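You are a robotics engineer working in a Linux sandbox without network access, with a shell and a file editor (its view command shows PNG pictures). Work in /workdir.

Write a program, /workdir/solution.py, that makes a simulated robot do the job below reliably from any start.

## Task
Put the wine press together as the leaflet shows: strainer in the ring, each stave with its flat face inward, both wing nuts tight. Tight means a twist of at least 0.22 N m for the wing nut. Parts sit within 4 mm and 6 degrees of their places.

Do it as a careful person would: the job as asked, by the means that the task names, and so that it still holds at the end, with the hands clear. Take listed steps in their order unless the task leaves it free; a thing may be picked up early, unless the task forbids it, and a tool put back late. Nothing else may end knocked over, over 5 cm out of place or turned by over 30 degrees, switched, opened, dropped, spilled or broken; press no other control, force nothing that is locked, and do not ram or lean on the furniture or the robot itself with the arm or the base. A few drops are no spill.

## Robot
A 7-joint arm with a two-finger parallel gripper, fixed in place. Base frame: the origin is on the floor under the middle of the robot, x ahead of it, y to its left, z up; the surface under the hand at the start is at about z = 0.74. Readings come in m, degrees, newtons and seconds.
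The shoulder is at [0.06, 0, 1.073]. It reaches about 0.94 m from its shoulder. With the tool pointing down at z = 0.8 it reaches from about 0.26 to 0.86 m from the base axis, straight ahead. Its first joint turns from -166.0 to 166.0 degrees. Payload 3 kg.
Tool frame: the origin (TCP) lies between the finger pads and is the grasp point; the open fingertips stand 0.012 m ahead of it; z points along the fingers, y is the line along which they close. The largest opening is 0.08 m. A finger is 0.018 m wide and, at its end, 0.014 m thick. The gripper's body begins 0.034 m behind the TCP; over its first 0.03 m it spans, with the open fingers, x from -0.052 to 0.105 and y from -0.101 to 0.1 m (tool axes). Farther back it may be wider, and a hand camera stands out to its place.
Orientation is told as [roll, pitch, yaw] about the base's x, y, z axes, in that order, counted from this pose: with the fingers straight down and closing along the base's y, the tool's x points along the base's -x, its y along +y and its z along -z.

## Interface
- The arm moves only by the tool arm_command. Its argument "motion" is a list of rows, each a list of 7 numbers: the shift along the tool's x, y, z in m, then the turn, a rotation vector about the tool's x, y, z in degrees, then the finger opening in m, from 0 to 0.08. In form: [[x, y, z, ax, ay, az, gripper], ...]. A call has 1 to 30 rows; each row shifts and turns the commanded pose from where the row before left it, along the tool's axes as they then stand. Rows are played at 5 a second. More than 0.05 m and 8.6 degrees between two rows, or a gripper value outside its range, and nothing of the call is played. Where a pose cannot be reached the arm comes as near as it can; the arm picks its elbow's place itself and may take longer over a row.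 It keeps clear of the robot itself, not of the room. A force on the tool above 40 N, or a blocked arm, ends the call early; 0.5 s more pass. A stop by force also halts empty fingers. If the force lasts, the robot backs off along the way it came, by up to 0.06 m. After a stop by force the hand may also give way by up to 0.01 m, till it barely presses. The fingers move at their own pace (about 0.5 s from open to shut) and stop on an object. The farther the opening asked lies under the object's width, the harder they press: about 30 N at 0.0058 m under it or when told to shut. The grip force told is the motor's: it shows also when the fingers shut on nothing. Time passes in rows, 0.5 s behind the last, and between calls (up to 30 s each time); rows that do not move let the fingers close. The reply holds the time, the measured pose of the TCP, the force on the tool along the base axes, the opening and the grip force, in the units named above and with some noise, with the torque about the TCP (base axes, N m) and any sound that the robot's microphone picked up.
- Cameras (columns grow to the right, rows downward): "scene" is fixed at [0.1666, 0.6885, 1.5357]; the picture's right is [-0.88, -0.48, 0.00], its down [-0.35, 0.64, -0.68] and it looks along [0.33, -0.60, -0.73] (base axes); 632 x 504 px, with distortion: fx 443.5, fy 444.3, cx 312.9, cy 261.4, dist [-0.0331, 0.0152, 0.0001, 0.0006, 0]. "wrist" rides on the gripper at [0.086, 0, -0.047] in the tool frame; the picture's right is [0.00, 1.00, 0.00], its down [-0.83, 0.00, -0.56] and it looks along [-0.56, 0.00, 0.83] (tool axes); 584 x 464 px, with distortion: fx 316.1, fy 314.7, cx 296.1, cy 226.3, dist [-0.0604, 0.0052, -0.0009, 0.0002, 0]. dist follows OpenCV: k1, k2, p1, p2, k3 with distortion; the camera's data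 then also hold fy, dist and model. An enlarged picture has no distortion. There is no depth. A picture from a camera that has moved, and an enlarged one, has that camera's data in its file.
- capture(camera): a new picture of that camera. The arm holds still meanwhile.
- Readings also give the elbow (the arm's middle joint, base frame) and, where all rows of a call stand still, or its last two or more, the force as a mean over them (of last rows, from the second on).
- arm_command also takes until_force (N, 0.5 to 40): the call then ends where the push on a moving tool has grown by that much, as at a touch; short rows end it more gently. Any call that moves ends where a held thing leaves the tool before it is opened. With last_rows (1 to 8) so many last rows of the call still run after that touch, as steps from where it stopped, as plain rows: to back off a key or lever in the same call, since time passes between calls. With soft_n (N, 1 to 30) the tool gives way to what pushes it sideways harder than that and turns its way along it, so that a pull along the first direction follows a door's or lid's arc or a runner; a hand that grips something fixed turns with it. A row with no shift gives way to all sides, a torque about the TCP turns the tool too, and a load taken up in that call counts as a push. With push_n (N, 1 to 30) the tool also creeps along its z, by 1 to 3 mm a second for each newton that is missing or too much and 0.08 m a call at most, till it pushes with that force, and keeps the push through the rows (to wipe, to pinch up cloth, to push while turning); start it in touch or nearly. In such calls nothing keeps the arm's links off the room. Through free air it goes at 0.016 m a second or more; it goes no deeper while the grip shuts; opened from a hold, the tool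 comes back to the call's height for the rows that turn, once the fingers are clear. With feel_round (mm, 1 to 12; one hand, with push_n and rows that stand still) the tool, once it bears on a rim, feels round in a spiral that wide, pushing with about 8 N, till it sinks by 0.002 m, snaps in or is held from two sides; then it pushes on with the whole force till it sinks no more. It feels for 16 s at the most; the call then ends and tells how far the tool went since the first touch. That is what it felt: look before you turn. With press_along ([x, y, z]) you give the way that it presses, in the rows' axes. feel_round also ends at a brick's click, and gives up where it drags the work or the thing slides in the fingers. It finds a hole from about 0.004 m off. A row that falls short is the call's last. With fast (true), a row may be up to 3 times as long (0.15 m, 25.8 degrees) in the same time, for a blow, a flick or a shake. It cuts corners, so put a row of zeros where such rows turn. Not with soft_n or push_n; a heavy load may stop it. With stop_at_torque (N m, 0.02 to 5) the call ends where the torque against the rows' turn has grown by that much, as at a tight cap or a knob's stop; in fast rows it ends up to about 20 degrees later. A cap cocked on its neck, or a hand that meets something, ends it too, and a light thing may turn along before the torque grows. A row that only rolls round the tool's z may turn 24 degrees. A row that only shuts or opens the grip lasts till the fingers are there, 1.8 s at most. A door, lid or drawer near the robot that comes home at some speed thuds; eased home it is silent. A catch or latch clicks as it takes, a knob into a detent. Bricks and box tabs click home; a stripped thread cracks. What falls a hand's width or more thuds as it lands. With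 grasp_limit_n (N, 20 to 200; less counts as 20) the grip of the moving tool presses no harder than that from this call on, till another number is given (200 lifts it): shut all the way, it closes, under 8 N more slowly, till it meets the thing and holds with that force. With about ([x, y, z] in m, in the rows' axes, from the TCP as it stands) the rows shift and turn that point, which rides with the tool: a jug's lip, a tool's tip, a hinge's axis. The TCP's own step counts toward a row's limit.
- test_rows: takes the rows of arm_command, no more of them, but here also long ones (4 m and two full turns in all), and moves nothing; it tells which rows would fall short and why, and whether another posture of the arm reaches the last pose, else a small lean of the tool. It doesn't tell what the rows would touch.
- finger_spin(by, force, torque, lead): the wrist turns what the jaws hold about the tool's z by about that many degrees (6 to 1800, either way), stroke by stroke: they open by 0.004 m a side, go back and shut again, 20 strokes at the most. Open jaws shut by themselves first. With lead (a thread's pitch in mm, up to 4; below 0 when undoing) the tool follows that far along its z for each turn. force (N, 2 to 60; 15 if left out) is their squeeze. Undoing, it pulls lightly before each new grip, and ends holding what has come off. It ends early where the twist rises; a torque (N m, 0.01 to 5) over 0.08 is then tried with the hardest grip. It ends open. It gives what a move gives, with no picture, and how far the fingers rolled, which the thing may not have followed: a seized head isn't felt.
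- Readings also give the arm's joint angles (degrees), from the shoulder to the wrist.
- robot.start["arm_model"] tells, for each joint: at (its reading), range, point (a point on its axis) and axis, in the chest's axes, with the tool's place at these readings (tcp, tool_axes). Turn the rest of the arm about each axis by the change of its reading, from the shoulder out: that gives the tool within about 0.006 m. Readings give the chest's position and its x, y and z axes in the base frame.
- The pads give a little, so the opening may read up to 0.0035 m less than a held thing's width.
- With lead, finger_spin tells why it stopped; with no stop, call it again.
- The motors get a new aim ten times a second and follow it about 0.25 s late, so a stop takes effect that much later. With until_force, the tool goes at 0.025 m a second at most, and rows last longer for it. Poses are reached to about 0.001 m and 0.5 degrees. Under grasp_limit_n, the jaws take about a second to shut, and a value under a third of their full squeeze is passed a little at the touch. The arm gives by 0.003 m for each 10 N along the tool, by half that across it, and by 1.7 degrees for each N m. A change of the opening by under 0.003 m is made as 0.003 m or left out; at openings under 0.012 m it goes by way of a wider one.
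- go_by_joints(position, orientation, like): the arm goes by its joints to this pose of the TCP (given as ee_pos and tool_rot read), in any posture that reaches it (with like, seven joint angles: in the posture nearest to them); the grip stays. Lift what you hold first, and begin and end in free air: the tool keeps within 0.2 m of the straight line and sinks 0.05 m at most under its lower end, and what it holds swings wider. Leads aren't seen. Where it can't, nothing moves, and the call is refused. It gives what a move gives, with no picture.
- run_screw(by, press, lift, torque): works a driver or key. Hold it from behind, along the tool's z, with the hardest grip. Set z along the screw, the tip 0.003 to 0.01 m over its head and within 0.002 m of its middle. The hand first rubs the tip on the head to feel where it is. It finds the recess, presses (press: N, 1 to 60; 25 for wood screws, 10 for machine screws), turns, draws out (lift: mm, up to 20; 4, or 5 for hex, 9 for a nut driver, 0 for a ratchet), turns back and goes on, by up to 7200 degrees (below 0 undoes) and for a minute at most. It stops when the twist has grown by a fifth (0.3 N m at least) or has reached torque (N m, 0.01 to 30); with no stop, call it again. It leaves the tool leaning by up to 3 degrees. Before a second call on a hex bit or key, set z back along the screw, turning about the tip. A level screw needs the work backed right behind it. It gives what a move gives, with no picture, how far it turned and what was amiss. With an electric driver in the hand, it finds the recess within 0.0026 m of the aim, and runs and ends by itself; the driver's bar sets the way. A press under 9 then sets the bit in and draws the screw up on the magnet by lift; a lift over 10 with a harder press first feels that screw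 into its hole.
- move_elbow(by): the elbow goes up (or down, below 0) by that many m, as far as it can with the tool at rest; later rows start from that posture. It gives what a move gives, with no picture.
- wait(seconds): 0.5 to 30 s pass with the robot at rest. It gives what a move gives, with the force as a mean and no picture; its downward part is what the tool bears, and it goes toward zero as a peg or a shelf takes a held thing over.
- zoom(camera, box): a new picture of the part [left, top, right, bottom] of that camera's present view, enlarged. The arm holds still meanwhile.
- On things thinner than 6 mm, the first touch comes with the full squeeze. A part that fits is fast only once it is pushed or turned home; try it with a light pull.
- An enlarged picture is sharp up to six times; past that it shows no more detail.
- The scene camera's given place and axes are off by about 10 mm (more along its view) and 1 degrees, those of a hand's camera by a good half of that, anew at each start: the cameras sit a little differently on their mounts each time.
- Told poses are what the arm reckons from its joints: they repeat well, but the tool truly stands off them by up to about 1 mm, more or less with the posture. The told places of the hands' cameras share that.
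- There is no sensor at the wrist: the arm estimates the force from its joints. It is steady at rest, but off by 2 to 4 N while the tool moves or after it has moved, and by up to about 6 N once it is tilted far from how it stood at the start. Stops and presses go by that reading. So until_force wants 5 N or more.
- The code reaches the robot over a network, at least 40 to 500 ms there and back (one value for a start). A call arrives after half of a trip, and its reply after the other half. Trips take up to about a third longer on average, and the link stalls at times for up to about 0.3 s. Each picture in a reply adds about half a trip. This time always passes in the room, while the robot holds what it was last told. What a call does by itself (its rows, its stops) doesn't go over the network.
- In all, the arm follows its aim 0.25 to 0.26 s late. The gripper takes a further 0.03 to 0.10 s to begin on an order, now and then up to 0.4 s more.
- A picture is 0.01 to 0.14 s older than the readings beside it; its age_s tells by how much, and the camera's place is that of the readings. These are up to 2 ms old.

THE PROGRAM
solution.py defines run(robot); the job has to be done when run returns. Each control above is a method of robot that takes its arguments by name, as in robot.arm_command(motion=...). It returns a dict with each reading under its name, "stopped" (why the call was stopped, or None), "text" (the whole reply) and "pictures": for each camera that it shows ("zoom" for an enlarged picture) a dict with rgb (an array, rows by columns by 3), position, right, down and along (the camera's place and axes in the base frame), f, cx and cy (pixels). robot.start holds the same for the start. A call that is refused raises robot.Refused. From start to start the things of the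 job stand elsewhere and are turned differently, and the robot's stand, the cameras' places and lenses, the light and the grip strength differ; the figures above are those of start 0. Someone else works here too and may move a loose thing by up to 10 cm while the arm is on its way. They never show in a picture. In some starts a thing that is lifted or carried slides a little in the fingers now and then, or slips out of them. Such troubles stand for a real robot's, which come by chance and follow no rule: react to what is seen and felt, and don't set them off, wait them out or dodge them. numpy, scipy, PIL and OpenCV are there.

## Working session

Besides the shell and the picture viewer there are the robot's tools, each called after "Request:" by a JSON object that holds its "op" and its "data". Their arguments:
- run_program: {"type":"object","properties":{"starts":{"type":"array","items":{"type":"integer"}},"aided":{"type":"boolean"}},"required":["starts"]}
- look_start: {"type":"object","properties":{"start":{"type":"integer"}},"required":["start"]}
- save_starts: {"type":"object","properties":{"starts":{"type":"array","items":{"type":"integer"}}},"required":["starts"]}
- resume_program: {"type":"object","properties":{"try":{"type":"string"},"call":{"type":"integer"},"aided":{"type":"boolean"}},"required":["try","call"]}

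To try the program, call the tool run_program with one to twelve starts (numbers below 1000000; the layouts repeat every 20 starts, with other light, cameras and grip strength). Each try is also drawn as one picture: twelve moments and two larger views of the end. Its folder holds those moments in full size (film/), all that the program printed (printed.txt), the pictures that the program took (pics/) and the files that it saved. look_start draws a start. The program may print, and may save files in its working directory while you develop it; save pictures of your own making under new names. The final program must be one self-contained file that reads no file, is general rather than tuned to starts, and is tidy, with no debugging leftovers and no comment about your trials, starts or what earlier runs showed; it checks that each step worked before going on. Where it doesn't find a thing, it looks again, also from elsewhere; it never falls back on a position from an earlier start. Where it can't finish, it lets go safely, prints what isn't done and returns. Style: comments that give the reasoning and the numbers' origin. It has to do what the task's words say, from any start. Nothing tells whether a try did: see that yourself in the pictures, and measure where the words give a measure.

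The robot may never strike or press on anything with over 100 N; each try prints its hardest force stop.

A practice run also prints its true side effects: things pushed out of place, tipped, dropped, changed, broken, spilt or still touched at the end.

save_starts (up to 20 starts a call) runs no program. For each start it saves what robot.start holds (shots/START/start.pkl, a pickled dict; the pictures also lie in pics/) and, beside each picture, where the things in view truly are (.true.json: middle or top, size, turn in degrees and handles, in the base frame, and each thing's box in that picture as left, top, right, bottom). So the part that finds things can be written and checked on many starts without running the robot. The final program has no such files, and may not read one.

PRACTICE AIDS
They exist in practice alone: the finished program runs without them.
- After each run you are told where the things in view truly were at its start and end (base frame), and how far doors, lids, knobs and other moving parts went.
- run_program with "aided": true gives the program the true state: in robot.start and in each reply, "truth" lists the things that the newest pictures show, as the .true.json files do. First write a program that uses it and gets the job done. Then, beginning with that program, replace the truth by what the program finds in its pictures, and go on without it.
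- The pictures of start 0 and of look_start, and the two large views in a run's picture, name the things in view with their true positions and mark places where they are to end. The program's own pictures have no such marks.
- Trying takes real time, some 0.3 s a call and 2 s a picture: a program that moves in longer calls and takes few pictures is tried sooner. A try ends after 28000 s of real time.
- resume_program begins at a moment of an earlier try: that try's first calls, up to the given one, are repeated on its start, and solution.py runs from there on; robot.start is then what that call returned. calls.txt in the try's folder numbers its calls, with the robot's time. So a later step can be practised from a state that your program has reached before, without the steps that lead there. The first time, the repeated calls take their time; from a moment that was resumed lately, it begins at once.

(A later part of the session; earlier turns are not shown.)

```bash
cd /workdir && cat src/d_bench.py
```

```text
# ------------------------------------------------------------- what is on the table

class Part:
    """A thing and where it is believed to be.  rests are the ways in which it can lie on the
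    table, each with the height of the section that shows best from above.  Within the radius
    blind, that section may be covered by something else."""

    def __init__(self, name, shapes, colour=None, period=0, rests=(), blind=0.0):
        self.name, self.shapes, self.round = name, shapes, shapes in (HOOP, STRAINER, STUD)
        self.points = surface(shapes)
        self.middle = (self.points.min(0) + self.points.max(0)) / 2
        self.size = norm(self.points - self.middle).max()
        cover = place([Tube(0, blind, 0, 1)], STANDING)
        self.rests = [(rest, Stencil(place(shapes, rest), height, colour, period, cover)) for rest, height in rests]
        self.pose = None
        self.carrier = None   # the part that it sits in
        self.lost = False     # it fell, and its pose is only a guess
        self.attempts = 0     # at mounting it

    def body(self):
        return place(self.shapes, self.pose)

    def cloud(self):
        return apply(self.pose, self.points)

    def centre(self):
        return apply(self.pose, self.middle)

    def root(self):
        return self.carrier.root() if self.carrier else self


def copies(part, count):
    return [copy.copy(part) for _ in range(count)]


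def bodies(parts):
    return [item for part in parts for item in part.body()]


def resting(shapes, pose):
    """A pose with the same turn in which a part lies on the plane z = 0, with its middle over the origin."""
    points = surface(shapes)
    middle = apply(pose, (points.min(0) + points.max(0)) / 2)
    return shift(-middle[0], -middle[1], -apply(pose, points)[:, 2].min()) @ pose


STANDING = np.eye(4)
# A nut lies on its hub with the wings in the air, or is tipped onto them, or stands.
NUT_RESTS = [(resting(NUT, turn(x=90)), HUB_RADIUS), (resting(NUT, turn(x=118)), 0.007), (STANDING, 0.0115)]
STAVE_RESTS = [(resting(STAVE, turn(x=roll) @ turn(y=90)), 0.006) for roll in (0, 180, 90, -90)]

# How far a thing may be off when a fit begins: a shift and a turn in level axes.
ROUGH = [0.004, 0.004, 0.0007, 0, 0, 4]   # after a stencil's match
NEAR = [0.0015, 0.0015, 0.0007, 0, 0, 1.5]   # when it has been measured before
SURE = 0.45   # agreement; a true fit gives 0.6 to 1, and a model laid on bare table 0.1 to 0.25


class Bench:
    """Finds and measures the things on the table, and keeps the hand clear of them."""

    def __init__(self, arm):
        self.arm = arm
        self.table = 0.74   # as the task tells it; the calibration measures it
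        self.tallest = STUD_TOP   # of all that has stood on it
        self.tint = None    # the table's chroma
        self.spots = []     # the points from which all of the table can be seen
        self.top = None     # the table's top, as a body
        self.fixtures = []  # a body: the leaflet's stands, and walls beside the table
        self.pan = Part("pan", PAN, "red", 180, [(STANDING, PAN_FLOOR - 0.001)], blind=RING_OUT)
        self.ring = Part("ring", RING, "grey", 0, [(STANDING, RING_HEIGHT - 0.001)])
        self.strainer = Part("strainer", STRAINER, "grey", 0, [(STANDING, 0.003)])
        self.rack = Part("rack", RACK, "wood", 180, [(STANDING, RACK_TOP - 0.001)])
        self.hoop = Part("hoop", HOOP, "red", 0, [(STANDING, HOOP_HEIGHT / 2)])
        self.crossbar = Part("crossbar", CROSSBAR, "red", 180, [(STANDING, BAR_TOP - 0.001)], blind=0.02)
        self.nuts = copies(Part("wing nut", NUT, "grey", 360, NUT_RESTS), 2)
        self.staves = copies(Part("stave", STAVE, "wood", 180, STAVE_RESTS), 12)
        self.studs = copies(Part("stud", STUD), 2)
        self.loose = [self.pan, self.rack, self.crossbar, self.hoop, self.ring, self.strainer, *self.nuts]
        self.held, self.grasp = None, None   # the part in the fingers, and its pose in the tool
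        self.setbacks = 0   # in the present step

    def known(self, *but):
        if self.held:
            self.held.pose = self.arm.pose @ self.grasp
        return [part for part in self.loose + self.staves + self.studs if part.pose is not None and part not in but]

    def family(self, part):
        """A part and all that sits in it."""
        return [part] + [member for other in self.known() if other.carrier is part for member in self.family(other)]

    def put(self, part, pose):
        """Believe a part to be elsewhere, with all that sits in it."""
        for member in self.family(part)[1:]:
            member.pose = pose @ inv(part.pose) @ member.pose
        part.pose = pose

    # -- clearance

    def leeway(self, points):
        return distance(points, self.fixtures).min()

    def room(self, points, *but):
        """The least distance from points to the known things, up to 15 mm."""
        least = min(0.015, self.leeway(points))
        for part in self.known(self.held, *but):
            if part.lost:
                continue
            near = points[norm(points - part.centre()) < part.size + max(least, 0)]
            if len(near):
                least = min(least, distance(near, part.body()).min())
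        return least

    def outline(self, tool):
        """Points all over the hand and its load."""
        points = hand_points(self.arm.opening if self.held is None else round(self.arm.width, 3))
        if self.held:
            points = np.vstack([points, apply(self.grasp, self.held.points)])
        return apply(tool, points)

    def ceiling(self):
        """Above this height nothing is in the way, wherever someone may have pushed it."""
        for part in self.known(self.held):
            self.tallest = max(self.tallest, 0 if part.lost else part.cloud()[:, 2].max() - self.table)
        return self.table + self.tallest + 0.015

    def aloft(self, tool):
        """The pose over another in which the hand and its load are above the ceiling."""
        return raised(tool, tool[2, 3] + max(0, self.ceiling() - self.outline(tool)[:, 2].min()))

    def descend(self, tool, force=6.0):
        """Go straight to a pose, briskly while there is room and then by feel; True at a touch."""
        def roomy(pose):
            points = self.outline(pose)
            return points[:, 2].min() > self.table + 0.012 and self.room(points) > 0.008

        way = line(self.arm.aim, tool, 0.007)
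        free = list(itertools.takewhile(roomy, way))
        # At 0.11 m a second even a blow against something unforeseen stays well under 100 N.
        if len(free) == len(way):
            self.arm.go(tool, pace=0.022)
            return False
        if len(free) > 3:
            self.arm.go(free[-2], pace=0.022)
        return self.arm.feel(tool, force)

    def route(self, start, end):
        """Poses round the base, by way of the table's near part where the fixtures are in the way."""
        for radius in (np.inf, 0.6, 0.5, 0.4):
            A, B = drawn_in(start, radius), drawn_in(end, radius)
            way = arc(start, end) if radius == np.inf else line(start, A) + arc(A, B) + line(B, end)
            least = min(0.005, self.leeway(self.outline(start)), self.leeway(self.outline(end))) - 0.002
            if all(self.leeway(self.outline(pose)) > least for pose in way):
                return way
        raise Stuck("there is no clear way for the hand")

    def travel(self, goal):
        """Up, round the base above all the parts, and down to a pose."""
        arm = self.arm
        hang = max(pose[2, 3] - self.outline(pose)[:, 2].min() for pose in [arm.aim, *arc(arm.aim, goal)])
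        start, end = (raised(pose, max(pose[2, 3], self.ceiling() + hang)) for pose in (arm.aim, goal))
        # A row of rest at the corner keeps the lagging arm from cutting it.
        rise = line(arm.aim, start) + [start] if start[2, 3] > arm.aim[2, 3] + 0.002 else []
        if not arm.follow(rise + self.route(start, end), must=False) or arm.is_twisted():
            # By its joints the arm swings wide, so that is done higher up and well inside the table.
            A, B = (drawn_in(raised(pose, max(pose[2, 3], self.ceiling() + hang + 0.05)), 0.55) for pose in (arm.aim, end))
            arm.follow(line(arm.aim, raised(arm.aim, A[2, 3])), must=False)
            if arm.pose[2, 3] < self.ceiling() + hang - 0.01:
                raise Trouble("the arm cannot rise")
            arm.follow(line(arm.aim, A), must=False)
            arm.untwist(B)
            arm.go(end)
        if end[2, 3] > goal[2, 3] + 0.002 and self.descend(goal):
            raise Trouble("the hand met something on its way down")

    def crowding(self, tool, opening, but):
        """A cost for coming near things with the hand; it is infinite under 1.5 mm."""
        points = apply(tool, hand_points(opening))
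        room = self.room(points, *but)
        if room < 0.0015 or points[:, 2].min() < self.table + 0.001:
            return np.inf
        return 10 * (1 - room / 0.015) ** 2 + 100 * max(0, 0.05 - self.leeway(points))

    def choose(self, options, *but):
        """The cheapest of some (cost, opening, legs, ...) that is all in reach and clear.  A leg is a
        list of tool poses, which the hand enters from above and then goes through in straight lines."""
        options, ratings, random = list(options), {}, np.random.default_rng(self.setbacks)

        def rate(measure, tool, *more):
            key = (tool.round(4) + 0.0).tobytes(), measure, more
            if key not in ratings:
                ratings[key] = measure(tool, *more)
            return ratings[key]

        def detour(tool):
            """After a setback chance has a say, so that the next attempt is not just the same."""
            return 0.03 * turning(self.arm.aim, tool) + 3 * self.setbacks * random.random()

        def is_clear(leg, opening):
            way = [pose for pair in zip([self.aloft(leg[0]), *leg], leg) for pose in line(*pair, 0.01)]
            return all(rate(self.crowding, pose, opening, but) < np.inf for pose in way[::-1])

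        # Clearance takes long to work out, so it is added only to the options that lead so far.
        queue = [(cost + sum(rate(strain, pose) for leg in legs for pose in leg) + rate(detour, legs[0][0]), 0, i)
                 for i, (cost, _, legs, *_) in enumerate(options)]
        heapq.heapify(queue)
        asked = 0
        while queue and queue[0][0] < np.inf and asked < 30:
            total, done, i = heapq.heappop(queue)
            _, opening, legs, *_ = options[i]
            poses = [pose for leg in legs for pose in leg]
            if done < len(poses):
                heapq.heappush(queue, (total + rate(self.crowding, poses[-1 - done], opening, but), done + 1, i))
            elif all(is_clear(leg, opening) for leg in legs):
                if self.arm.reaches([p for pair in zip([self.arm.aim, *poses], poses) for p in arc(*pair)]):
                    return options[i]
                asked += 1
        raise Stuck("no pose of the hand is both in reach and clear")

    # -- looking

    def free_sight(self):
        """The line of sight, in the camera's axes, round which the held part hides least."""
        def hidden_share(sight):
            cone = sight + np.vstack([r * heading(np.arange(0, 360, 30)) for r in (0.1, 0.2, 0.3)])
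            eye = self.arm.mount
            return hidden(apply(eye, 0.5 * cone), at(eye), place(self.held.shapes, self.grasp)).mean()

        sights = np.array([(0, 0, 1), (0, -0.42, 1), (0.55, -0.25, 1), (-0.55, -0.25, 1)])
        return min(sights, key=hidden_share) if self.held else sights[0]

    def look_at(self, point, yaw=None, pitch=34, height=0.0):
        """Bring a point into plain view, from as low as is safe."""
        options, sight = [], self.free_sight()
        for tilt in (pitch, pitch - 15, pitch - 30, pitch + 15):
            low = self.ceiling() - self.outline(hand_down([0, 0, 0], 0, tilt))[:, 2].min()
            for turned in range(-180, 180, 30):
                way = turned + (bearing(point - SHOULDER) if yaw is None else yaw)
                cost = 0.5 * abs(tilt - pitch) + (0 if yaw is None else 0.5 * abs(turned))
                options.append((cost, self.arm.opening, [[self.arm.view(point, way, tilt, max(low, height), sight)]]))
        self.travel(self.choose(options)[2][0][0])
        self.arm.rest()

    def picture_of(self, part, margin=0.008):
        self.known()
        points = part.cloud()[::3]
        return self.arm.picture(np.vstack([points + margin * d for d in (*np.eye(3), *-np.eye(3))]))

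    def fitted(self, part, pose, spread, *pictures, frame=None):
        """(agreement, pose) for a part near some pose."""
        frame = level(apply(pose, part.middle), yaw_of(pose)) if frame is None else frame
        others = bodies(other for other in self.known(*self.family(part)) if not other.lost)
        others += moved(bodies(self.family(part)[1:]), pose @ inv(part.pose)) if part.pose is not None else []
        motion, share = fit(pictures, place(part.shapes, pose), frame, np.multiply(spread, [1] * 5 + [not part.round]),
                            others)
        return share, motion @ pose

    def measure(self, part, spread):
        """Fit a part to a picture; it is moved only if the picture bears it out."""
        share, pose = self.fitted(part, part.pose, spread, self.picture_of(part, 0.005 + 2 * max(spread[:3])))
        if share > SURE:
            self.put(part, pose)
        return share > SURE

    def guesses(self, part, picture, centre, radius):
        """(score, pose) for what looks like a part in a picture and lies clear of the other parts."""
        if self.held:
            picture = copy.copy(picture)
            picture.screen = picture.screen + self.held.body()
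        others = [other for other in self.known(*self.family(part)) if other is not self.held and not other.lost]
        twins = [other for other in others if other.shapes is part.shapes]
        larger = [other for other in others if other.size > part.size and other is not self.rack]
        rack, found = bodies(other for other in others if other is self.rack), []
        for rest, stencil in part.rests:
            for score, spot in stencil.matches(picture, self.tint, centre, radius):
                if (score > 0.25 and all(norm((at(spot) - twin.centre())[:2]) > 0.012 for twin in twins)
                        and all(norm((at(spot) - other.centre())[:2]) > 0.4 * other.size for other in larger)):
                    on_rack = distance(at(spot) + 0.01 * UP, rack) < 0
                    found.append((score, shift(z=RACK_TOP * on_rack) @ spot @ rest))
        return sorted(found, key=lambda guess: -guess[0])

    def identify(self, part, pose, spread=ROUGH):
        """Look closely where a part seems to be; True if it is there."""
        self.put(part, pose)
        self.fill_rack()
        self.look_at(part.centre())
        picture = self.picture_of(part, 0.03)
        trials = []
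        for _, guess in [(0, pose)] + self.guesses(part, picture, np.r_[part.centre()[:2], self.table], 0.03):
            if part is self.pan:
                guess = self.with_spout(guess, picture)
            elif part is self.rack:
                guess = min(guess, guess @ turn(z=180), key=lambda T: abs(wrap(yaw_of(T) - yaw_of(pose))))
            for yaw in (0, 10, 20) if part is self.ring else (0,):   # the stencil does not tell the slots
                trials.append(self.fitted(part, swung(guess, apply(guess, part.middle), yaw),
                                          self.play_of(part, guess, spread), picture))
        share, pose = max(trials, key=lambda trial: trial[0])
        if share > SURE:
            self.put(part, pose)
            part.lost = False
        return share > SURE

    def play_of(self, part, pose, spread):
        """A lying nut can rock on its hub, a stave has play in its hole, and what has fallen onto
        something else may lie aslant."""
        if part.lost and apply(pose, part.points)[:, 2].min() > self.table + 0.01:
            return np.add(spread, [0, 0, 0.004, 4, 4, 0])
        if part.shapes is NUT:
            return np.add(spread, [0, 0, -0.0004, 2, 7, 2] if lean_of(pose) > 45 else [0, 0, -0.0004, 0, 0, 4])
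        return np.add(spread, [0, 0, 0, 1, 1, 0]) if part.shapes is STAVE else spread

    def with_spout(self, pose, picture):
        """Of the pan's two ways round, the one that has red paint where the spout belongs."""
        def paint(way):
            patch = apply(way, SPOUT + np.stack(np.meshgrid([-0.004, 0, 0.004], [-0.01, -0.005, 0], [0]), -1)[:, :, 0])
            return material("red", chroma(picture.sample(picture.project(patch))) - self.tint).mean()
        return max(pose, pose @ turn(z=180), key=paint)

    def overview(self, spot):
        """A wide picture from half a metre over a point of the table."""
        self.look_at(spot, bearing(spot - SHOULDER), height=self.table + 0.42)
        return self.arm.picture()

    def find(self, part, spread=ROUGH):
        """Measure a part, or what it sits in: where it was, else round there, else anywhere on the table."""
        part = part.root()
        before = part.pose
        if before is not None and self.identify(part, before, spread):
            return
        spots = self.spots
        if before is not None:
            near = np.r_[part.centre()[:2], self.table]
            spots = [near] + sorted(spots, key=lambda spot: norm(spot - near))
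        for spot in spots:
            for _, pose in self.guesses(part, self.overview(spot), spot, 0.42)[:3]:
                if part is self.rack and before is not None and abs(wrap(yaw_of(pose) - yaw_of(before))) > 90:
                    pose = pose @ turn(z=180)   # the rack is alike both ways round, but its staves are not
                if distance(at(pose), self.top) < 0 and self.identify(part, pose, spread):
                    return
        if before is not None:
            self.put(part, before)
        raise Trouble(f"the {part.name} is nowhere to be seen")

    def review(self):
        """Check the tall things in view before the hand goes down among them.  False if one was not
        where it had been, and the arm has gone to look for it."""
        picture = self.arm.picture()
        for part in (self.pan, self.rack, self.crossbar):
            if part in self.known(self.held) and part.carrier is None and not part.lost:
                points = part.cloud()[::5]
                covered = hidden(points, picture.eye, picture.screen + bodies(self.known(*self.family(part))))
                in_view = np.mean(picture.inside(picture.project(points), 10) & ~covered) > 0.75
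                if in_view and self.fitted(part, part.pose, NEAR, picture)[0] < SURE:
                    before = part.pose
                    self.find(part)
                    if norm(part.cloud() - apply(before, part.points)).max() > 0.004:
                        return False
        return True

    # -- first steps

    def survey(self):
        """Look over the table and note where the parts seem to be.  The fixed camera is too coarse
        for them, but it is aimed at the work place."""
        scene = Picture(self.arm.robot.start["pictures"]["scene"])
        middle = bearing(apply(scene.pose, [0, 0, (self.table - scene.eye[2]) / scene.pose[2, 2]]) - SHOULDER)
        # A picture spans 70 degrees of the arm's round, so that the first three overlap by half and
        # reach to the table's sides.  The others give a second look.
        self.spots = [np.r_[(SHOULDER + radius * heading(np.clip(middle + side, -150, 150)))[:2], self.table]
                      for side, radius in ((-36, 0.54), (0, 0.54), (36, 0.54), (18, 0.62), (-18, 0.62))]
        views = [(self.overview(spot), spot) for spot in self.spots[:3]]
        flats = [flat_view(picture, spot, 0.15, 0.01) for picture, spot in views]
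        self.tint = np.median(np.vstack([chroma(colours[seen]) for colours, seen, _ in flats]), 0)
        self.map_table(views, middle)
        self.map_stands([picture for picture, _ in views])
        for part in self.loose:
            found = [guess for picture, spot in views for guess in self.guesses(part, picture, spot, 0.42)[:1]]
            part.pose = max(found, key=lambda guess: guess[0], default=(0, None))[1]
        self.fill_rack()

    def map_table(self, views, ahead):
        """Find the table's edges.  What stands beside it is not known, so the hand may pass its sides
        by 6 cm at most."""
        bare = []
        for picture, spot in views:
            colours, seen, points = flat_view(picture, spot, 0.6, 0.008)
            # The floor can be of the table's hue, but it is much lighter.
            light = colours.mean(-1) - np.median(colours[seen & (norm(points - spot) < 0.2)].mean(-1))
            like = seen & (norm(chroma(colours) - self.tint) < 0.07) & (light < 0.4)
            _, labels, stats, _ = cv2.connectedComponentsWithStats(
                cv2.morphologyEx(like.astype(np.uint8), cv2.MORPH_OPEN, np.ones((3, 3))))
            bare.append(points[labels == 1 + stats[1:, cv2.CC_STAT_AREA].argmax()])
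        bare = np.vstack(bare)

        def edge(way):
            """How suddenly, and how far along a bearing, the bare wood begins."""
            counts, depths = np.histogram(bare @ heading(way), np.arange(-1.5, 1.5, 0.02))
            rises = counts[2:] - counts[:-2]
            return rises.max(), depths[1 + rises.argmax()]

        yaw = max(ahead + np.arange(-45, 46), key=lambda way: edge(way)[0])
        frame, near = level(UP * self.table, yaw), edge(yaw)[1]
        local = apply(inv(frame), bare)
        (_, right, _), (far, left, _) = np.percentile(local[local[:, 0] > near], [0.2, 99.8], axis=0)
        self.top = place([box(near, far, right, left, -1, 1)], frame)
        self.fixtures = place([box(-2, 2, left + 0.06, 3, -1, 2), box(-2, 2, -3, right - 0.06, -1, 2)], frame)

    def map_stands(self, pictures):
        """Find the leaflet's stands by the straight edge of card at their feet.  They face the robot's
        side of the table, or have their backs to it."""
        ahead = yaw_of(self.top[0][1])
        back = np.r_[(SHOULDER + 0.8 * heading(ahead))[:2], self.table]
        self.look_at(back, ahead, 5, self.table + 0.42)
        askew, feet = turn(z=ahead - 35), []
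        stencil = Stencil(place(STAND_FOOT, askew), 0.005, "grey", 70, place(BEHIND_FOOT, askew), 0.005)
        found = [(score, pose @ askew, picture) for picture in [*pictures, self.arm.picture()]
                 for score, pose in stencil.matches(picture, self.tint, back, 0.6, 4) if score > 0.45]
        for _, foot, picture in sorted(found, key=lambda match: -match[0]):
            before = apply(foot, [[-0.03, y, 0] for y in (-0.15, 0, 0.15)])
            if distance(before, self.top).max() < 0.03 and all(norm(at(foot) - other) > 0.35 for other in feet):
                colours, seen, points = flat_view(picture, at(foot), 0.25, 0.005)
                colours = colours[seen & (distance(points, place(STAND_FOOT, foot @ shift(0.03, 0, -0.005))) < 0)]
                printed = np.sum(chroma(colours)[:, 0] > self.tint[0] + 0.1) > 40   # its drawings are red and brown
                self.fixtures += place(STANDS[printed], foot)
                feet.append(at(foot))

    def calibrate(self):
        """The camera sits some millimetres off its told place.  The ring has sharp edges, and seen
        from all sides it has to be in one place, which tells that error and the table's height."""
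        unknown = [0.004, 0.004, 0.004, 0.7, 0.7, 3]
        self.find(self.ring, unknown)
        pictures, poses = [], []
        for yaw, pitch in ((-80, -5), (0, 45), (20, -10), (95, 0), (180, 0)):
            self.look_at(self.ring.centre(), bearing(self.ring.centre() - SHOULDER) + yaw, pitch)
            picture = self.picture_of(self.ring, 0.015)
            share, pose = self.fitted(self.ring, self.ring.pose, unknown, picture)
            if share > 0.7:
                pictures.append(picture)
                poses.append(pose)
        if len(pictures) < 4:
            raise Trouble("the ring was not to be seen from enough sides")
        correction, pose, wander = solve_camera(pictures, RING, poses, self.table)
        if wander > 0.001:
            raise Trouble("the ring did not stay where it was")
        self.arm.correction, self.ring.pose, self.table = correction, pose, pose[2, 3]
        self.arm.match_frames(pictures)
        for part in self.loose:
            if part.pose is not None:
                self.put(part, shift(z=self.table - part.cloud()[:, 2].min()) @ part.pose)

    def fill_rack(self):
        for stave, hole in zip(self.staves, RACK_HOLES):
            if self.rack.pose is not None and stave.pose is None:
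                stave.pose, stave.carrier = self.rack.pose @ hole, self.rack

    def count_staves(self):
        """Find the rack, and see from the side which way the staves in it face."""
        self.find(self.rack)
        ways = [yaw_of(self.rack.pose) + side for side in (90, -90)]
        self.look_at(self.rack.centre() + UP * 0.06,
                     min(ways, key=lambda way: abs(wrap(way - bearing(self.rack.centre() - SHOULDER) - 20))), 10)
        picture = self.picture_of(self.rack, 0.06)
        leads = np.array([self.lead_of_other_face(stave, picture) for stave in self.staves])
        for stave, lead in zip(self.staves, leads):
            if lead + leads.mean() > 0:   # where one is hard to make out, its fellows speak for it
                stave.pose = stave.pose @ turn(z=180)

    def lead_of_other_face(self, stave, picture):
        """How much better a stave fits a picture when it is turned about."""
        spread = [0.0007, 0.0007, 0.0005, 0.7, 0.7, 1]
        this, other = (self.fitted(stave, stave.pose @ turn(z=yaw), spread, picture)[0] for yaw in (0, 180))
        return other - this
```

```bash
cd /workdir && cat src/e_handler.py
```

```text
# ------------------------------------------------------------------- pick and place

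class Seat:
    """Where a part is to go.

    poses are in the carrier's axes, or in the base frame if there is none, and any of them will do.
    entry is how far above its seat the part meets the rim that guides it.  drops are the heights at
    which it may be let go, and twist is how far it has to be turned clockwise before that.  vantage
    is the step of the tool that brings the seat into sight where the part hides it."""

    def __init__(self, carrier, poses, entry=0.0, drops=(0.0,), twist=0, costs=None, vantage=(0, 0, 0)):
        self.carrier, self.poses, self.entry, self.drops, self.twist = carrier, poses, entry, drops, twist
        self.costs, self.vantage = costs or [0] * len(poses), shift(*vantage)

    def placed(self, pose):
        return self.carrier.pose @ pose if self.carrier else pose

    def ways(self, grasp):
        """(cost, legs, seat pose, drop) for each way to set in a part that is held so."""
        for (pose, cost), drop in itertools.product(zip(self.poses, self.costs), self.drops):
            goal = self.placed(pose)
            tool = shift(z=drop) @ goal @ inv(grasp)
            if tool[2, 2] > -0.45:
                continue
            turned = [swung(tool, at(goal), -angle) for angle in range(self.twist, 0, -25)]
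            yield cost + 500 * drop, [[tool, *turned[::-1]]], pose, drop

    def miss(self, part):
        """The shift from the nearest seat pose to a part, and the angle between the two."""
        errors = [(part.centre() - apply(self.placed(pose), part.middle), as_step(inv(self.placed(pose)) @ part.pose))
                  for pose in self.poses]
        return min(((gap, norm(d[3:5] if part.round else d[3:])) for gap, d in errors),
                   key=lambda error: norm(error[0]) + 0.001 * error[1])


def turns(pose, period):
    return [pose @ turn(z=yaw) for yaw in range(0, 360, period)]


# A grip is (cost, opening, width of the part, tool pose in the part's axes).

def wall_grips(radius, width, top):
    """On a ring's wall, between two slots.  It takes 10 mm of wall to keep the far side from sagging."""
    return [(abs(pitch), width + 0.014, width,
             turn(z=angle) @ hand_down([radius, 0, top + FINGERTIP - 0.01], yaw, pitch))
            for angle in range(15, 360, 30) for yaw in (90, -90) for pitch in (0, 12)]


def stave_grip(yaw, pitch, depth):
    """The fingertips' lowest corner is depth under the top, and the pads' middle on the stave's axis."""
    hand = hand_down([0, 0, 0], yaw, pitch)
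    corner = FINGERTIP * np.cos(np.radians(pitch)) + 0.009 * abs(np.sin(np.radians(pitch)))
    return shift(*-0.006 * hand[:2, 2], STAVE_LENGTH - depth + corner) @ hand


RING_GRIPS = wall_grips((RING_IN + RING_OUT) / 2, RING_OUT - RING_IN, RING_HEIGHT)
HOOP_GRIPS = wall_grips((HOOP_IN + HOOP_OUT) / 2, HOOP_OUT - HOOP_IN, HOOP_HEIGHT)
STRAINER_GRIPS = [(0, 0.035, 0.018, hand_down([0, 0, KNOB_TOP - 0.005], yaw, pitch))
                  for yaw in range(0, 360, 30) for pitch in (0, -12, 12, 25)]
CROSSBAR_GRIPS = [(0, 0.04, 0.02, hand_down([0, 0, HANDLE_HEIGHT], yaw, pitch)) for yaw in (0, 180) for pitch in (0, -8, 8)]
# Across its thickness, above the step, a stave can be set in between its neighbours.  Across its
# width, the fingers have to stay above them.
STAVE_GRIPS = [(cost + 0.1 * abs(pitch), width + 0.008, width, stave_grip(yaw + half, pitch, depth))
               for cost, width, yaw, depth in ((0, 0.01, 90, 0.013), (12, 0.0238, 0, 0.016), (20, 0.0238, 0, 0.009))
               for half in (0, 180) for pitch in range(-60, 61, 10)]

# Across the wings' tips, from any side.  The pads' ends pass the tips' middle by 5 mm, or by less
# where the table is in the way.
NUT_GRIPS = [(cost, 0.058, 2 * WING_REACH, hand_down([0, 0, WING_MIDDLE], yaw, pitch) @ shift(z=-back))
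             for cost, back in ((0, 0.0065), (6, 0.009), (15, 0.011)) for yaw in (90, -90)
             for pitch in range(-120, 121, 10)]
# Where something is in the way of that, a nut can be moved by its hub: round it if it stands, and by
# its two faces, with one finger between the wings, if it lies.
HUB_GRIPS = [(30, 0.034, 2 * HUB_RADIUS, hand_down([0, 0, 0.014], yaw, pitch))
             for yaw in (0, 180) for pitch in range(-45, 46, 15)]
HUB_GRIPS += [(30, 0.044, 0.0145, shift(z=0.007) @ turn(x=side + tipped) @ hand_down([0, 0, 0.006], yaw, pitch))
              for side in (90, -90) for tipped in (0, 28, -28) for yaw in (0, 180) for pitch in range(-45, 46, 15)]


def stray_grips():
    """On a stave that lies anyhow.  The flatter the hand comes, the nearer it keeps to the end on its
    side, so that the stave stays clear of the palm.  The fingertips pass its axis by up to 4 mm."""
    grips, stave = [], surface(STAVE)
    for (width, yaw), half, pitch in itertools.product(((0.013, 90), (0.0238, 0)), (0, 180), range(-150, 151, 10)):
        for slide, (cost, past) in itertools.product((0, 0.015, -0.015), ((0, 0.004), (10, 0.001))):
            along = 0.035 * np.cos(np.radians(pitch)) + slide
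            tool = hand_down([0.0015, 0, STAVE_LENGTH / 2 + along], yaw + half, pitch) @ shift(z=past - FINGERTIP)
            tool = tool @ shift(z=-0.009 / np.tan(np.radians(np.clip(abs(wrap(pitch, 180)), 40, 90))))
            if abs(along) < 0.035 and distance(stave, place(hand_shapes(0.08)[4:], tool)).min() > 0.004:
                grips.append((cost + 300 * abs(slide), width + 0.01, width, tool))
    return grips


GRIPS = {"ring": RING_GRIPS, "strainer": STRAINER_GRIPS, "stave": STAVE_GRIPS, "hoop": HOOP_GRIPS,
         "crossbar": CROSSBAR_GRIPS, "wing nut": NUT_GRIPS}
MOVING_GRIPS = {**GRIPS, "stave": stray_grips(), "wing nut": NUT_GRIPS + HUB_GRIPS}
# (cost, pose) in which to set a part down on the table.  From a lean of 30 degrees a nut falls on its
# base; lying down is for when the arm cannot turn a part upright in one go.
LANDINGS = {"stave": [(0, STANDING)] + [(100, rest) for rest, _ in STAVE_RESTS],
            "wing nut": [(100 if abs(lean) > 30 else 0.3 * abs(lean), resting(NUT, turn(x=lean)))
                         for lean in (0, 15, -15, 28, -28, 90, -90, 118, -118)]}

IN_HAND = [0.0015, 0.0007, 0.002, 1.5, 2.5, 1.5]   # how far a part may shift and turn in the fingers
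# Where to try when a part lands on the rim of its seat.  The seats take a part from about 1.3 mm off.
SEARCH = [np.zeros(3)] * 2 + [radius * heading(angle) for radius in (0.0012, 0.0024) for angle in (0, 180, 60, 240, 120, 300)]


class Handler(Bench):
    """Takes parts, carries them, and sets them in by sight and by feel."""

    def __init__(self, arm):
        super().__init__(arm)
        self.hold_width = 0.0

    def sight(self, part):
        """Measure a part from where the hand is; False if it is not there."""
        before = part.pose
        spread = NEAR if part.carrier else np.multiply(NEAR, [2, 2, 1, 1, 1, 2])
        if not self.measure(part, self.play_of(part, before, spread)):
            return False
        # The ring has 1.5 mm of play in the pan; what has moved it farther has moved the whole press.
        return part is not self.ring or part.carrier is None or norm((at(part.pose) - at(self.pan.pose))[:2]) < 0.003

    def take(self, part, grips, seat):
        """Pick a part up, in a grip with which it can be set into a seat."""
        for _ in range(4):
            options = []
            for grip in grips:
                tool = part.pose @ grip[3]
                if tool[2, 2] < -0.45:
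                    leg = [tool @ shift(z=-0.08), tool]
                    options += [(grip[0] + cost, grip[1], [leg, *legs], grip) for cost, legs, *_ in seat.ways(inv(grip[3]))]
            _, self.arm.opening, ((approach, _), *_), (_, opening, width, hold) = self.choose(options, part)
            self.travel(self.aloft(approach))
            self.arm.rest()
            here, before = self.arm.aim, part.pose
            if not self.review():
                continue
            if self.arm.aim is not here:
                self.travel(here)
                self.arm.rest()
            if not self.sight(part):
                self.find(part)
            elif norm(part.cloud() - apply(before, part.points)).max() < 0.006:
                break
        else:
            raise Trouble(f"the {part.name} is not where it seems to be")
        if any(self.descend(part.pose @ hold @ shift(z=-back)) for back in (0.08, 0.035)):
            raise Trouble(f"the hand met something on its way to the {part.name}")
        self.arm.rest()
        if not self.sight(part):
            raise Trouble(f"the {part.name} is no longer where it was")
        tool = part.pose @ hold
        self.arm.go(tool @ shift(z=-0.028))
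        if self.descend(tool) and norm(at(self.arm.pose) - at(tool)) > 0.002:
            raise Trouble(f"the hand met something on its way to the {part.name}")
        self.arm.grip(0.0)
        # The pads give, so that the opening may read up to 3.5 mm under the width.
        if not width - 0.0035 < self.arm.width < width + 0.2 * opening:
            self.arm.grip(opening)
            raise Trouble(f"the fingers did not close on the {part.name}")
        self.held, self.grasp, self.hold_width = part, inv(self.arm.pose) @ part.pose, self.arm.width
        # The fingers centre the part between them.
        self.grasp = shift(y=-apply(self.grasp, at(hold))[1]) @ self.grasp
        part.carrier = None
        self.arm.go(raised(self.arm.aim, self.arm.aim[2, 3] + 0.024), pace=0.012)

    def check_hold(self):
        """See how the part hangs in the fingers now."""
        part = self.held
        if self.arm.width < 0.002:
            raise Trouble(f"the {part.name} has slipped out of the fingers")
        picture = self.picture_of(part, 0.012)
        # The pads lie flat on a stave, so that it can only slide and pivot between them.
        spread = np.multiply(IN_HAND, [1, 1, 1, 0.15, 1, 0.15] if part.shapes is STAVE else 1)
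        trials = [self.fitted(part, part.pose, spread, picture, frame=self.arm.pose)]
        for pivot in (0, 10, -10, 20, -20):
            if max(share for share, _ in trials) < 0.7:
                trials.append(self.fitted(part, self.arm.pose @ turn(y=pivot) @ self.grasp,
                                          spread * [3, 1, 3, 2, 2, 1], picture, frame=self.arm.pose))
        share, pose = max(trials, key=lambda trial: trial[0])
        if share > SURE:
            self.grasp = inv(self.arm.pose) @ pose
        self.known()

    def bring(self, seat):
        """Carry the held part over its seat and measure both; returns the seat pose and the drop."""
        for _ in range(4):
            _, _, ((tool, *_),), pose, drop = self.choose((cost, round(self.hold_width + 0.006, 3), *more)
                                                          for cost, *more in seat.ways(self.grasp))
            self.travel(self.aloft(tool @ seat.vantage))
            self.arm.rest()
            self.check_hold()
            here = self.arm.aim
            if not self.review():
                continue
            if self.arm.aim is not here:
                self.travel(here)
                self.arm.rest()
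            if seat.carrier is None or self.sight(seat.carrier):
                return pose, drop
            self.find(seat.carrier)
        raise Trouble(f"the {seat.carrier.name} is not where it seems to be")

    def set_in(self, seat, holds=None):
        """Lower the held part into its seat, trying round about if it lands on the rim.  holds is
        the test of whether it is in, where its height does not tell."""
        pose, drop = self.bring(seat)
        part = self.held

        def tool_at(height, offset=(0, 0, 0)):
            goal = seat.placed(pose)
            if part.round:
                goal = goal @ turn(z=yaw_of(inv(goal) @ self.arm.pose @ self.grasp))
            return shift(*offset) @ shift(z=height) @ goal @ inv(self.grasp)

        for offset in SEARCH:
            # From just over the rim both are measured again, in the posture that counts.
            hover = tool_at(seat.entry + 0.007) @ seat.vantage
            self.arm.go(raised(tool_at(0) if hover[2, 3] > self.arm.aim[2, 3] else hover,
                               max(hover[2, 3], self.arm.aim[2, 3])))
            if self.descend(hover):
                raise Trouble(f"the {part.name} met something on its way down")
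            self.arm.rest()
            self.check_hold()
            if seat.carrier and not self.sight(seat.carrier):
                raise Trouble(f"the {seat.carrier.name} is no longer where it was")
            self.arm.go(raised(tool_at(0, offset), self.arm.aim[2, 3] - 0.003))
            self.descend(tool_at(drop or -0.002, offset))
            height = self.arm.pose[2, 3] - tool_at(0)[2, 3]
            if drop + 0.002 < height < seat.entry - 0.004:   # past the rim, and held up by friction
                self.arm.feel(tool_at(drop or -0.002, offset), 10)
            self.arm.rest()
            if holds:
                if holds(height):
                    return
            else:
                self.check_hold()   # on a rim it may have given way in the fingers
                gap, angle = seat.miss(part)
                if gap[2] < max(drop + 0.003, seat.entry / 2) and angle < 5:
                    return
            self.arm.go(raised(self.arm.aim, max(self.arm.aim[2, 3] + 0.005, tool_at(seat.entry + 0.005)[2, 3])),
                        pace=0.01)
        raise Trouble(f"the {part.name} does not go in")

    def let_go(self, clear=0.007):
        """Open the fingers just clear of the part and back away from it."""
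        part = self.held
        self.known()
        self.held = None
        self.arm.grip(round(self.hold_width + clear, 3))
        self.arm.go(raised(self.arm.aim, self.arm.aim[2, 3] + 0.03), pace=0.015)
        return part

    def free_spots(self, part):
        """Three points of the table that are in easy reach and have the most room round them."""
        radii, ways = (grid.ravel() for grid in np.meshgrid(np.arange(0.36, 0.66, 0.03), np.arange(-150, 150, 4)))
        spots = (SHOULDER + radii[:, None] * heading(ways)) * [1, 1, 0] + UP * self.table
        gaps = [norm(spots[:, None, :2] - other.cloud()[::7, :2]).min(1) for other in self.known(part)]
        room = np.min([*gaps, distance(spots, self.fixtures), -2 * distance(spots, self.top)], axis=0)
        merit = np.minimum(room, 0.16) - 0.15 * abs(radii - 0.5) - 0.05 * norm(spots - part.centre())
        chosen = []
        for _ in range(3):
            chosen.append(spots[merit.argmax()])
            merit[norm(spots - chosen[-1]) < 0.08] = -np.inf
        return chosen

    def set_down(self, part):
        """Move a part to a free spot of the table, upright if the arm can manage that."""
        landings = LANDINGS.get(part.name, [(0, STANDING)])
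        costs, poses = zip(*[(cost + 3 * rank, level(spot, yaw) @ pose) for rank, spot in enumerate(self.free_spots(part))
                             for yaw in range(0, 360, 30) for cost, pose in landings])
        seat = Seat(None, poses, costs=costs)
        if self.held is not part:
            self.take(part, MOVING_GRIPS[part.name], seat)
        self.set_in(seat, lambda height: True)
        self.let_go(0.012)
        self.find(part)

    def install(self, part, seat, holds=None):
        """Bring a part into its seat, by way of the table if it lies badly or hangs badly in the fingers."""
        if part.pose is None or part.lost:
            self.find(part)
        for _ in range(6):
            if self.held or lean_of(part.pose) < 30:
                with contextlib.suppress(Stuck):
                    if self.held is None:
                        self.take(part, GRIPS[part.name], seat)
                    return self.set_in(seat, holds)
            self.set_down(part)
        raise Stuck(f"the {part.name} cannot be brought to its place")

    def recover(self):
        """After a trouble: note what has fallen, and get clear of whatever was touched."""
        self.arm.rest()
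        if self.held and self.arm.width < 0.002:
            self.known()
            part, self.held = self.held, None
            part.lost = True
            while part.cloud()[:, 2].min() > self.table + 0.002 and self.room(part.cloud()) > 0:
                part.pose = shift(z=-0.002) @ part.pose
        rise = np.clip(self.aloft(self.arm.aim)[2, 3] - self.arm.aim[2, 3], 0, 0.03)
        self.arm.play(line(self.arm.aim, raised(self.arm.aim, self.arm.aim[2, 3] + rise), 0.01))

    def press(self, point, depth, force):
        """Push down on a point with the shut fingertips, by depth at most."""
        tips = [hand_down(point, yaw, pitch) @ shift(z=-FINGERTIP) for yaw in range(0, 360, 15) for pitch in (0, 10, -10)]
        _, self.arm.opening, ((above,),) = self.choose((0, 0.0, [[shift(z=0.006) @ tip]]) for tip in tips)
        self.travel(above)
        self.arm.feel(shift(z=-0.006 - depth) @ above, force)
        self.arm.go(above)
```

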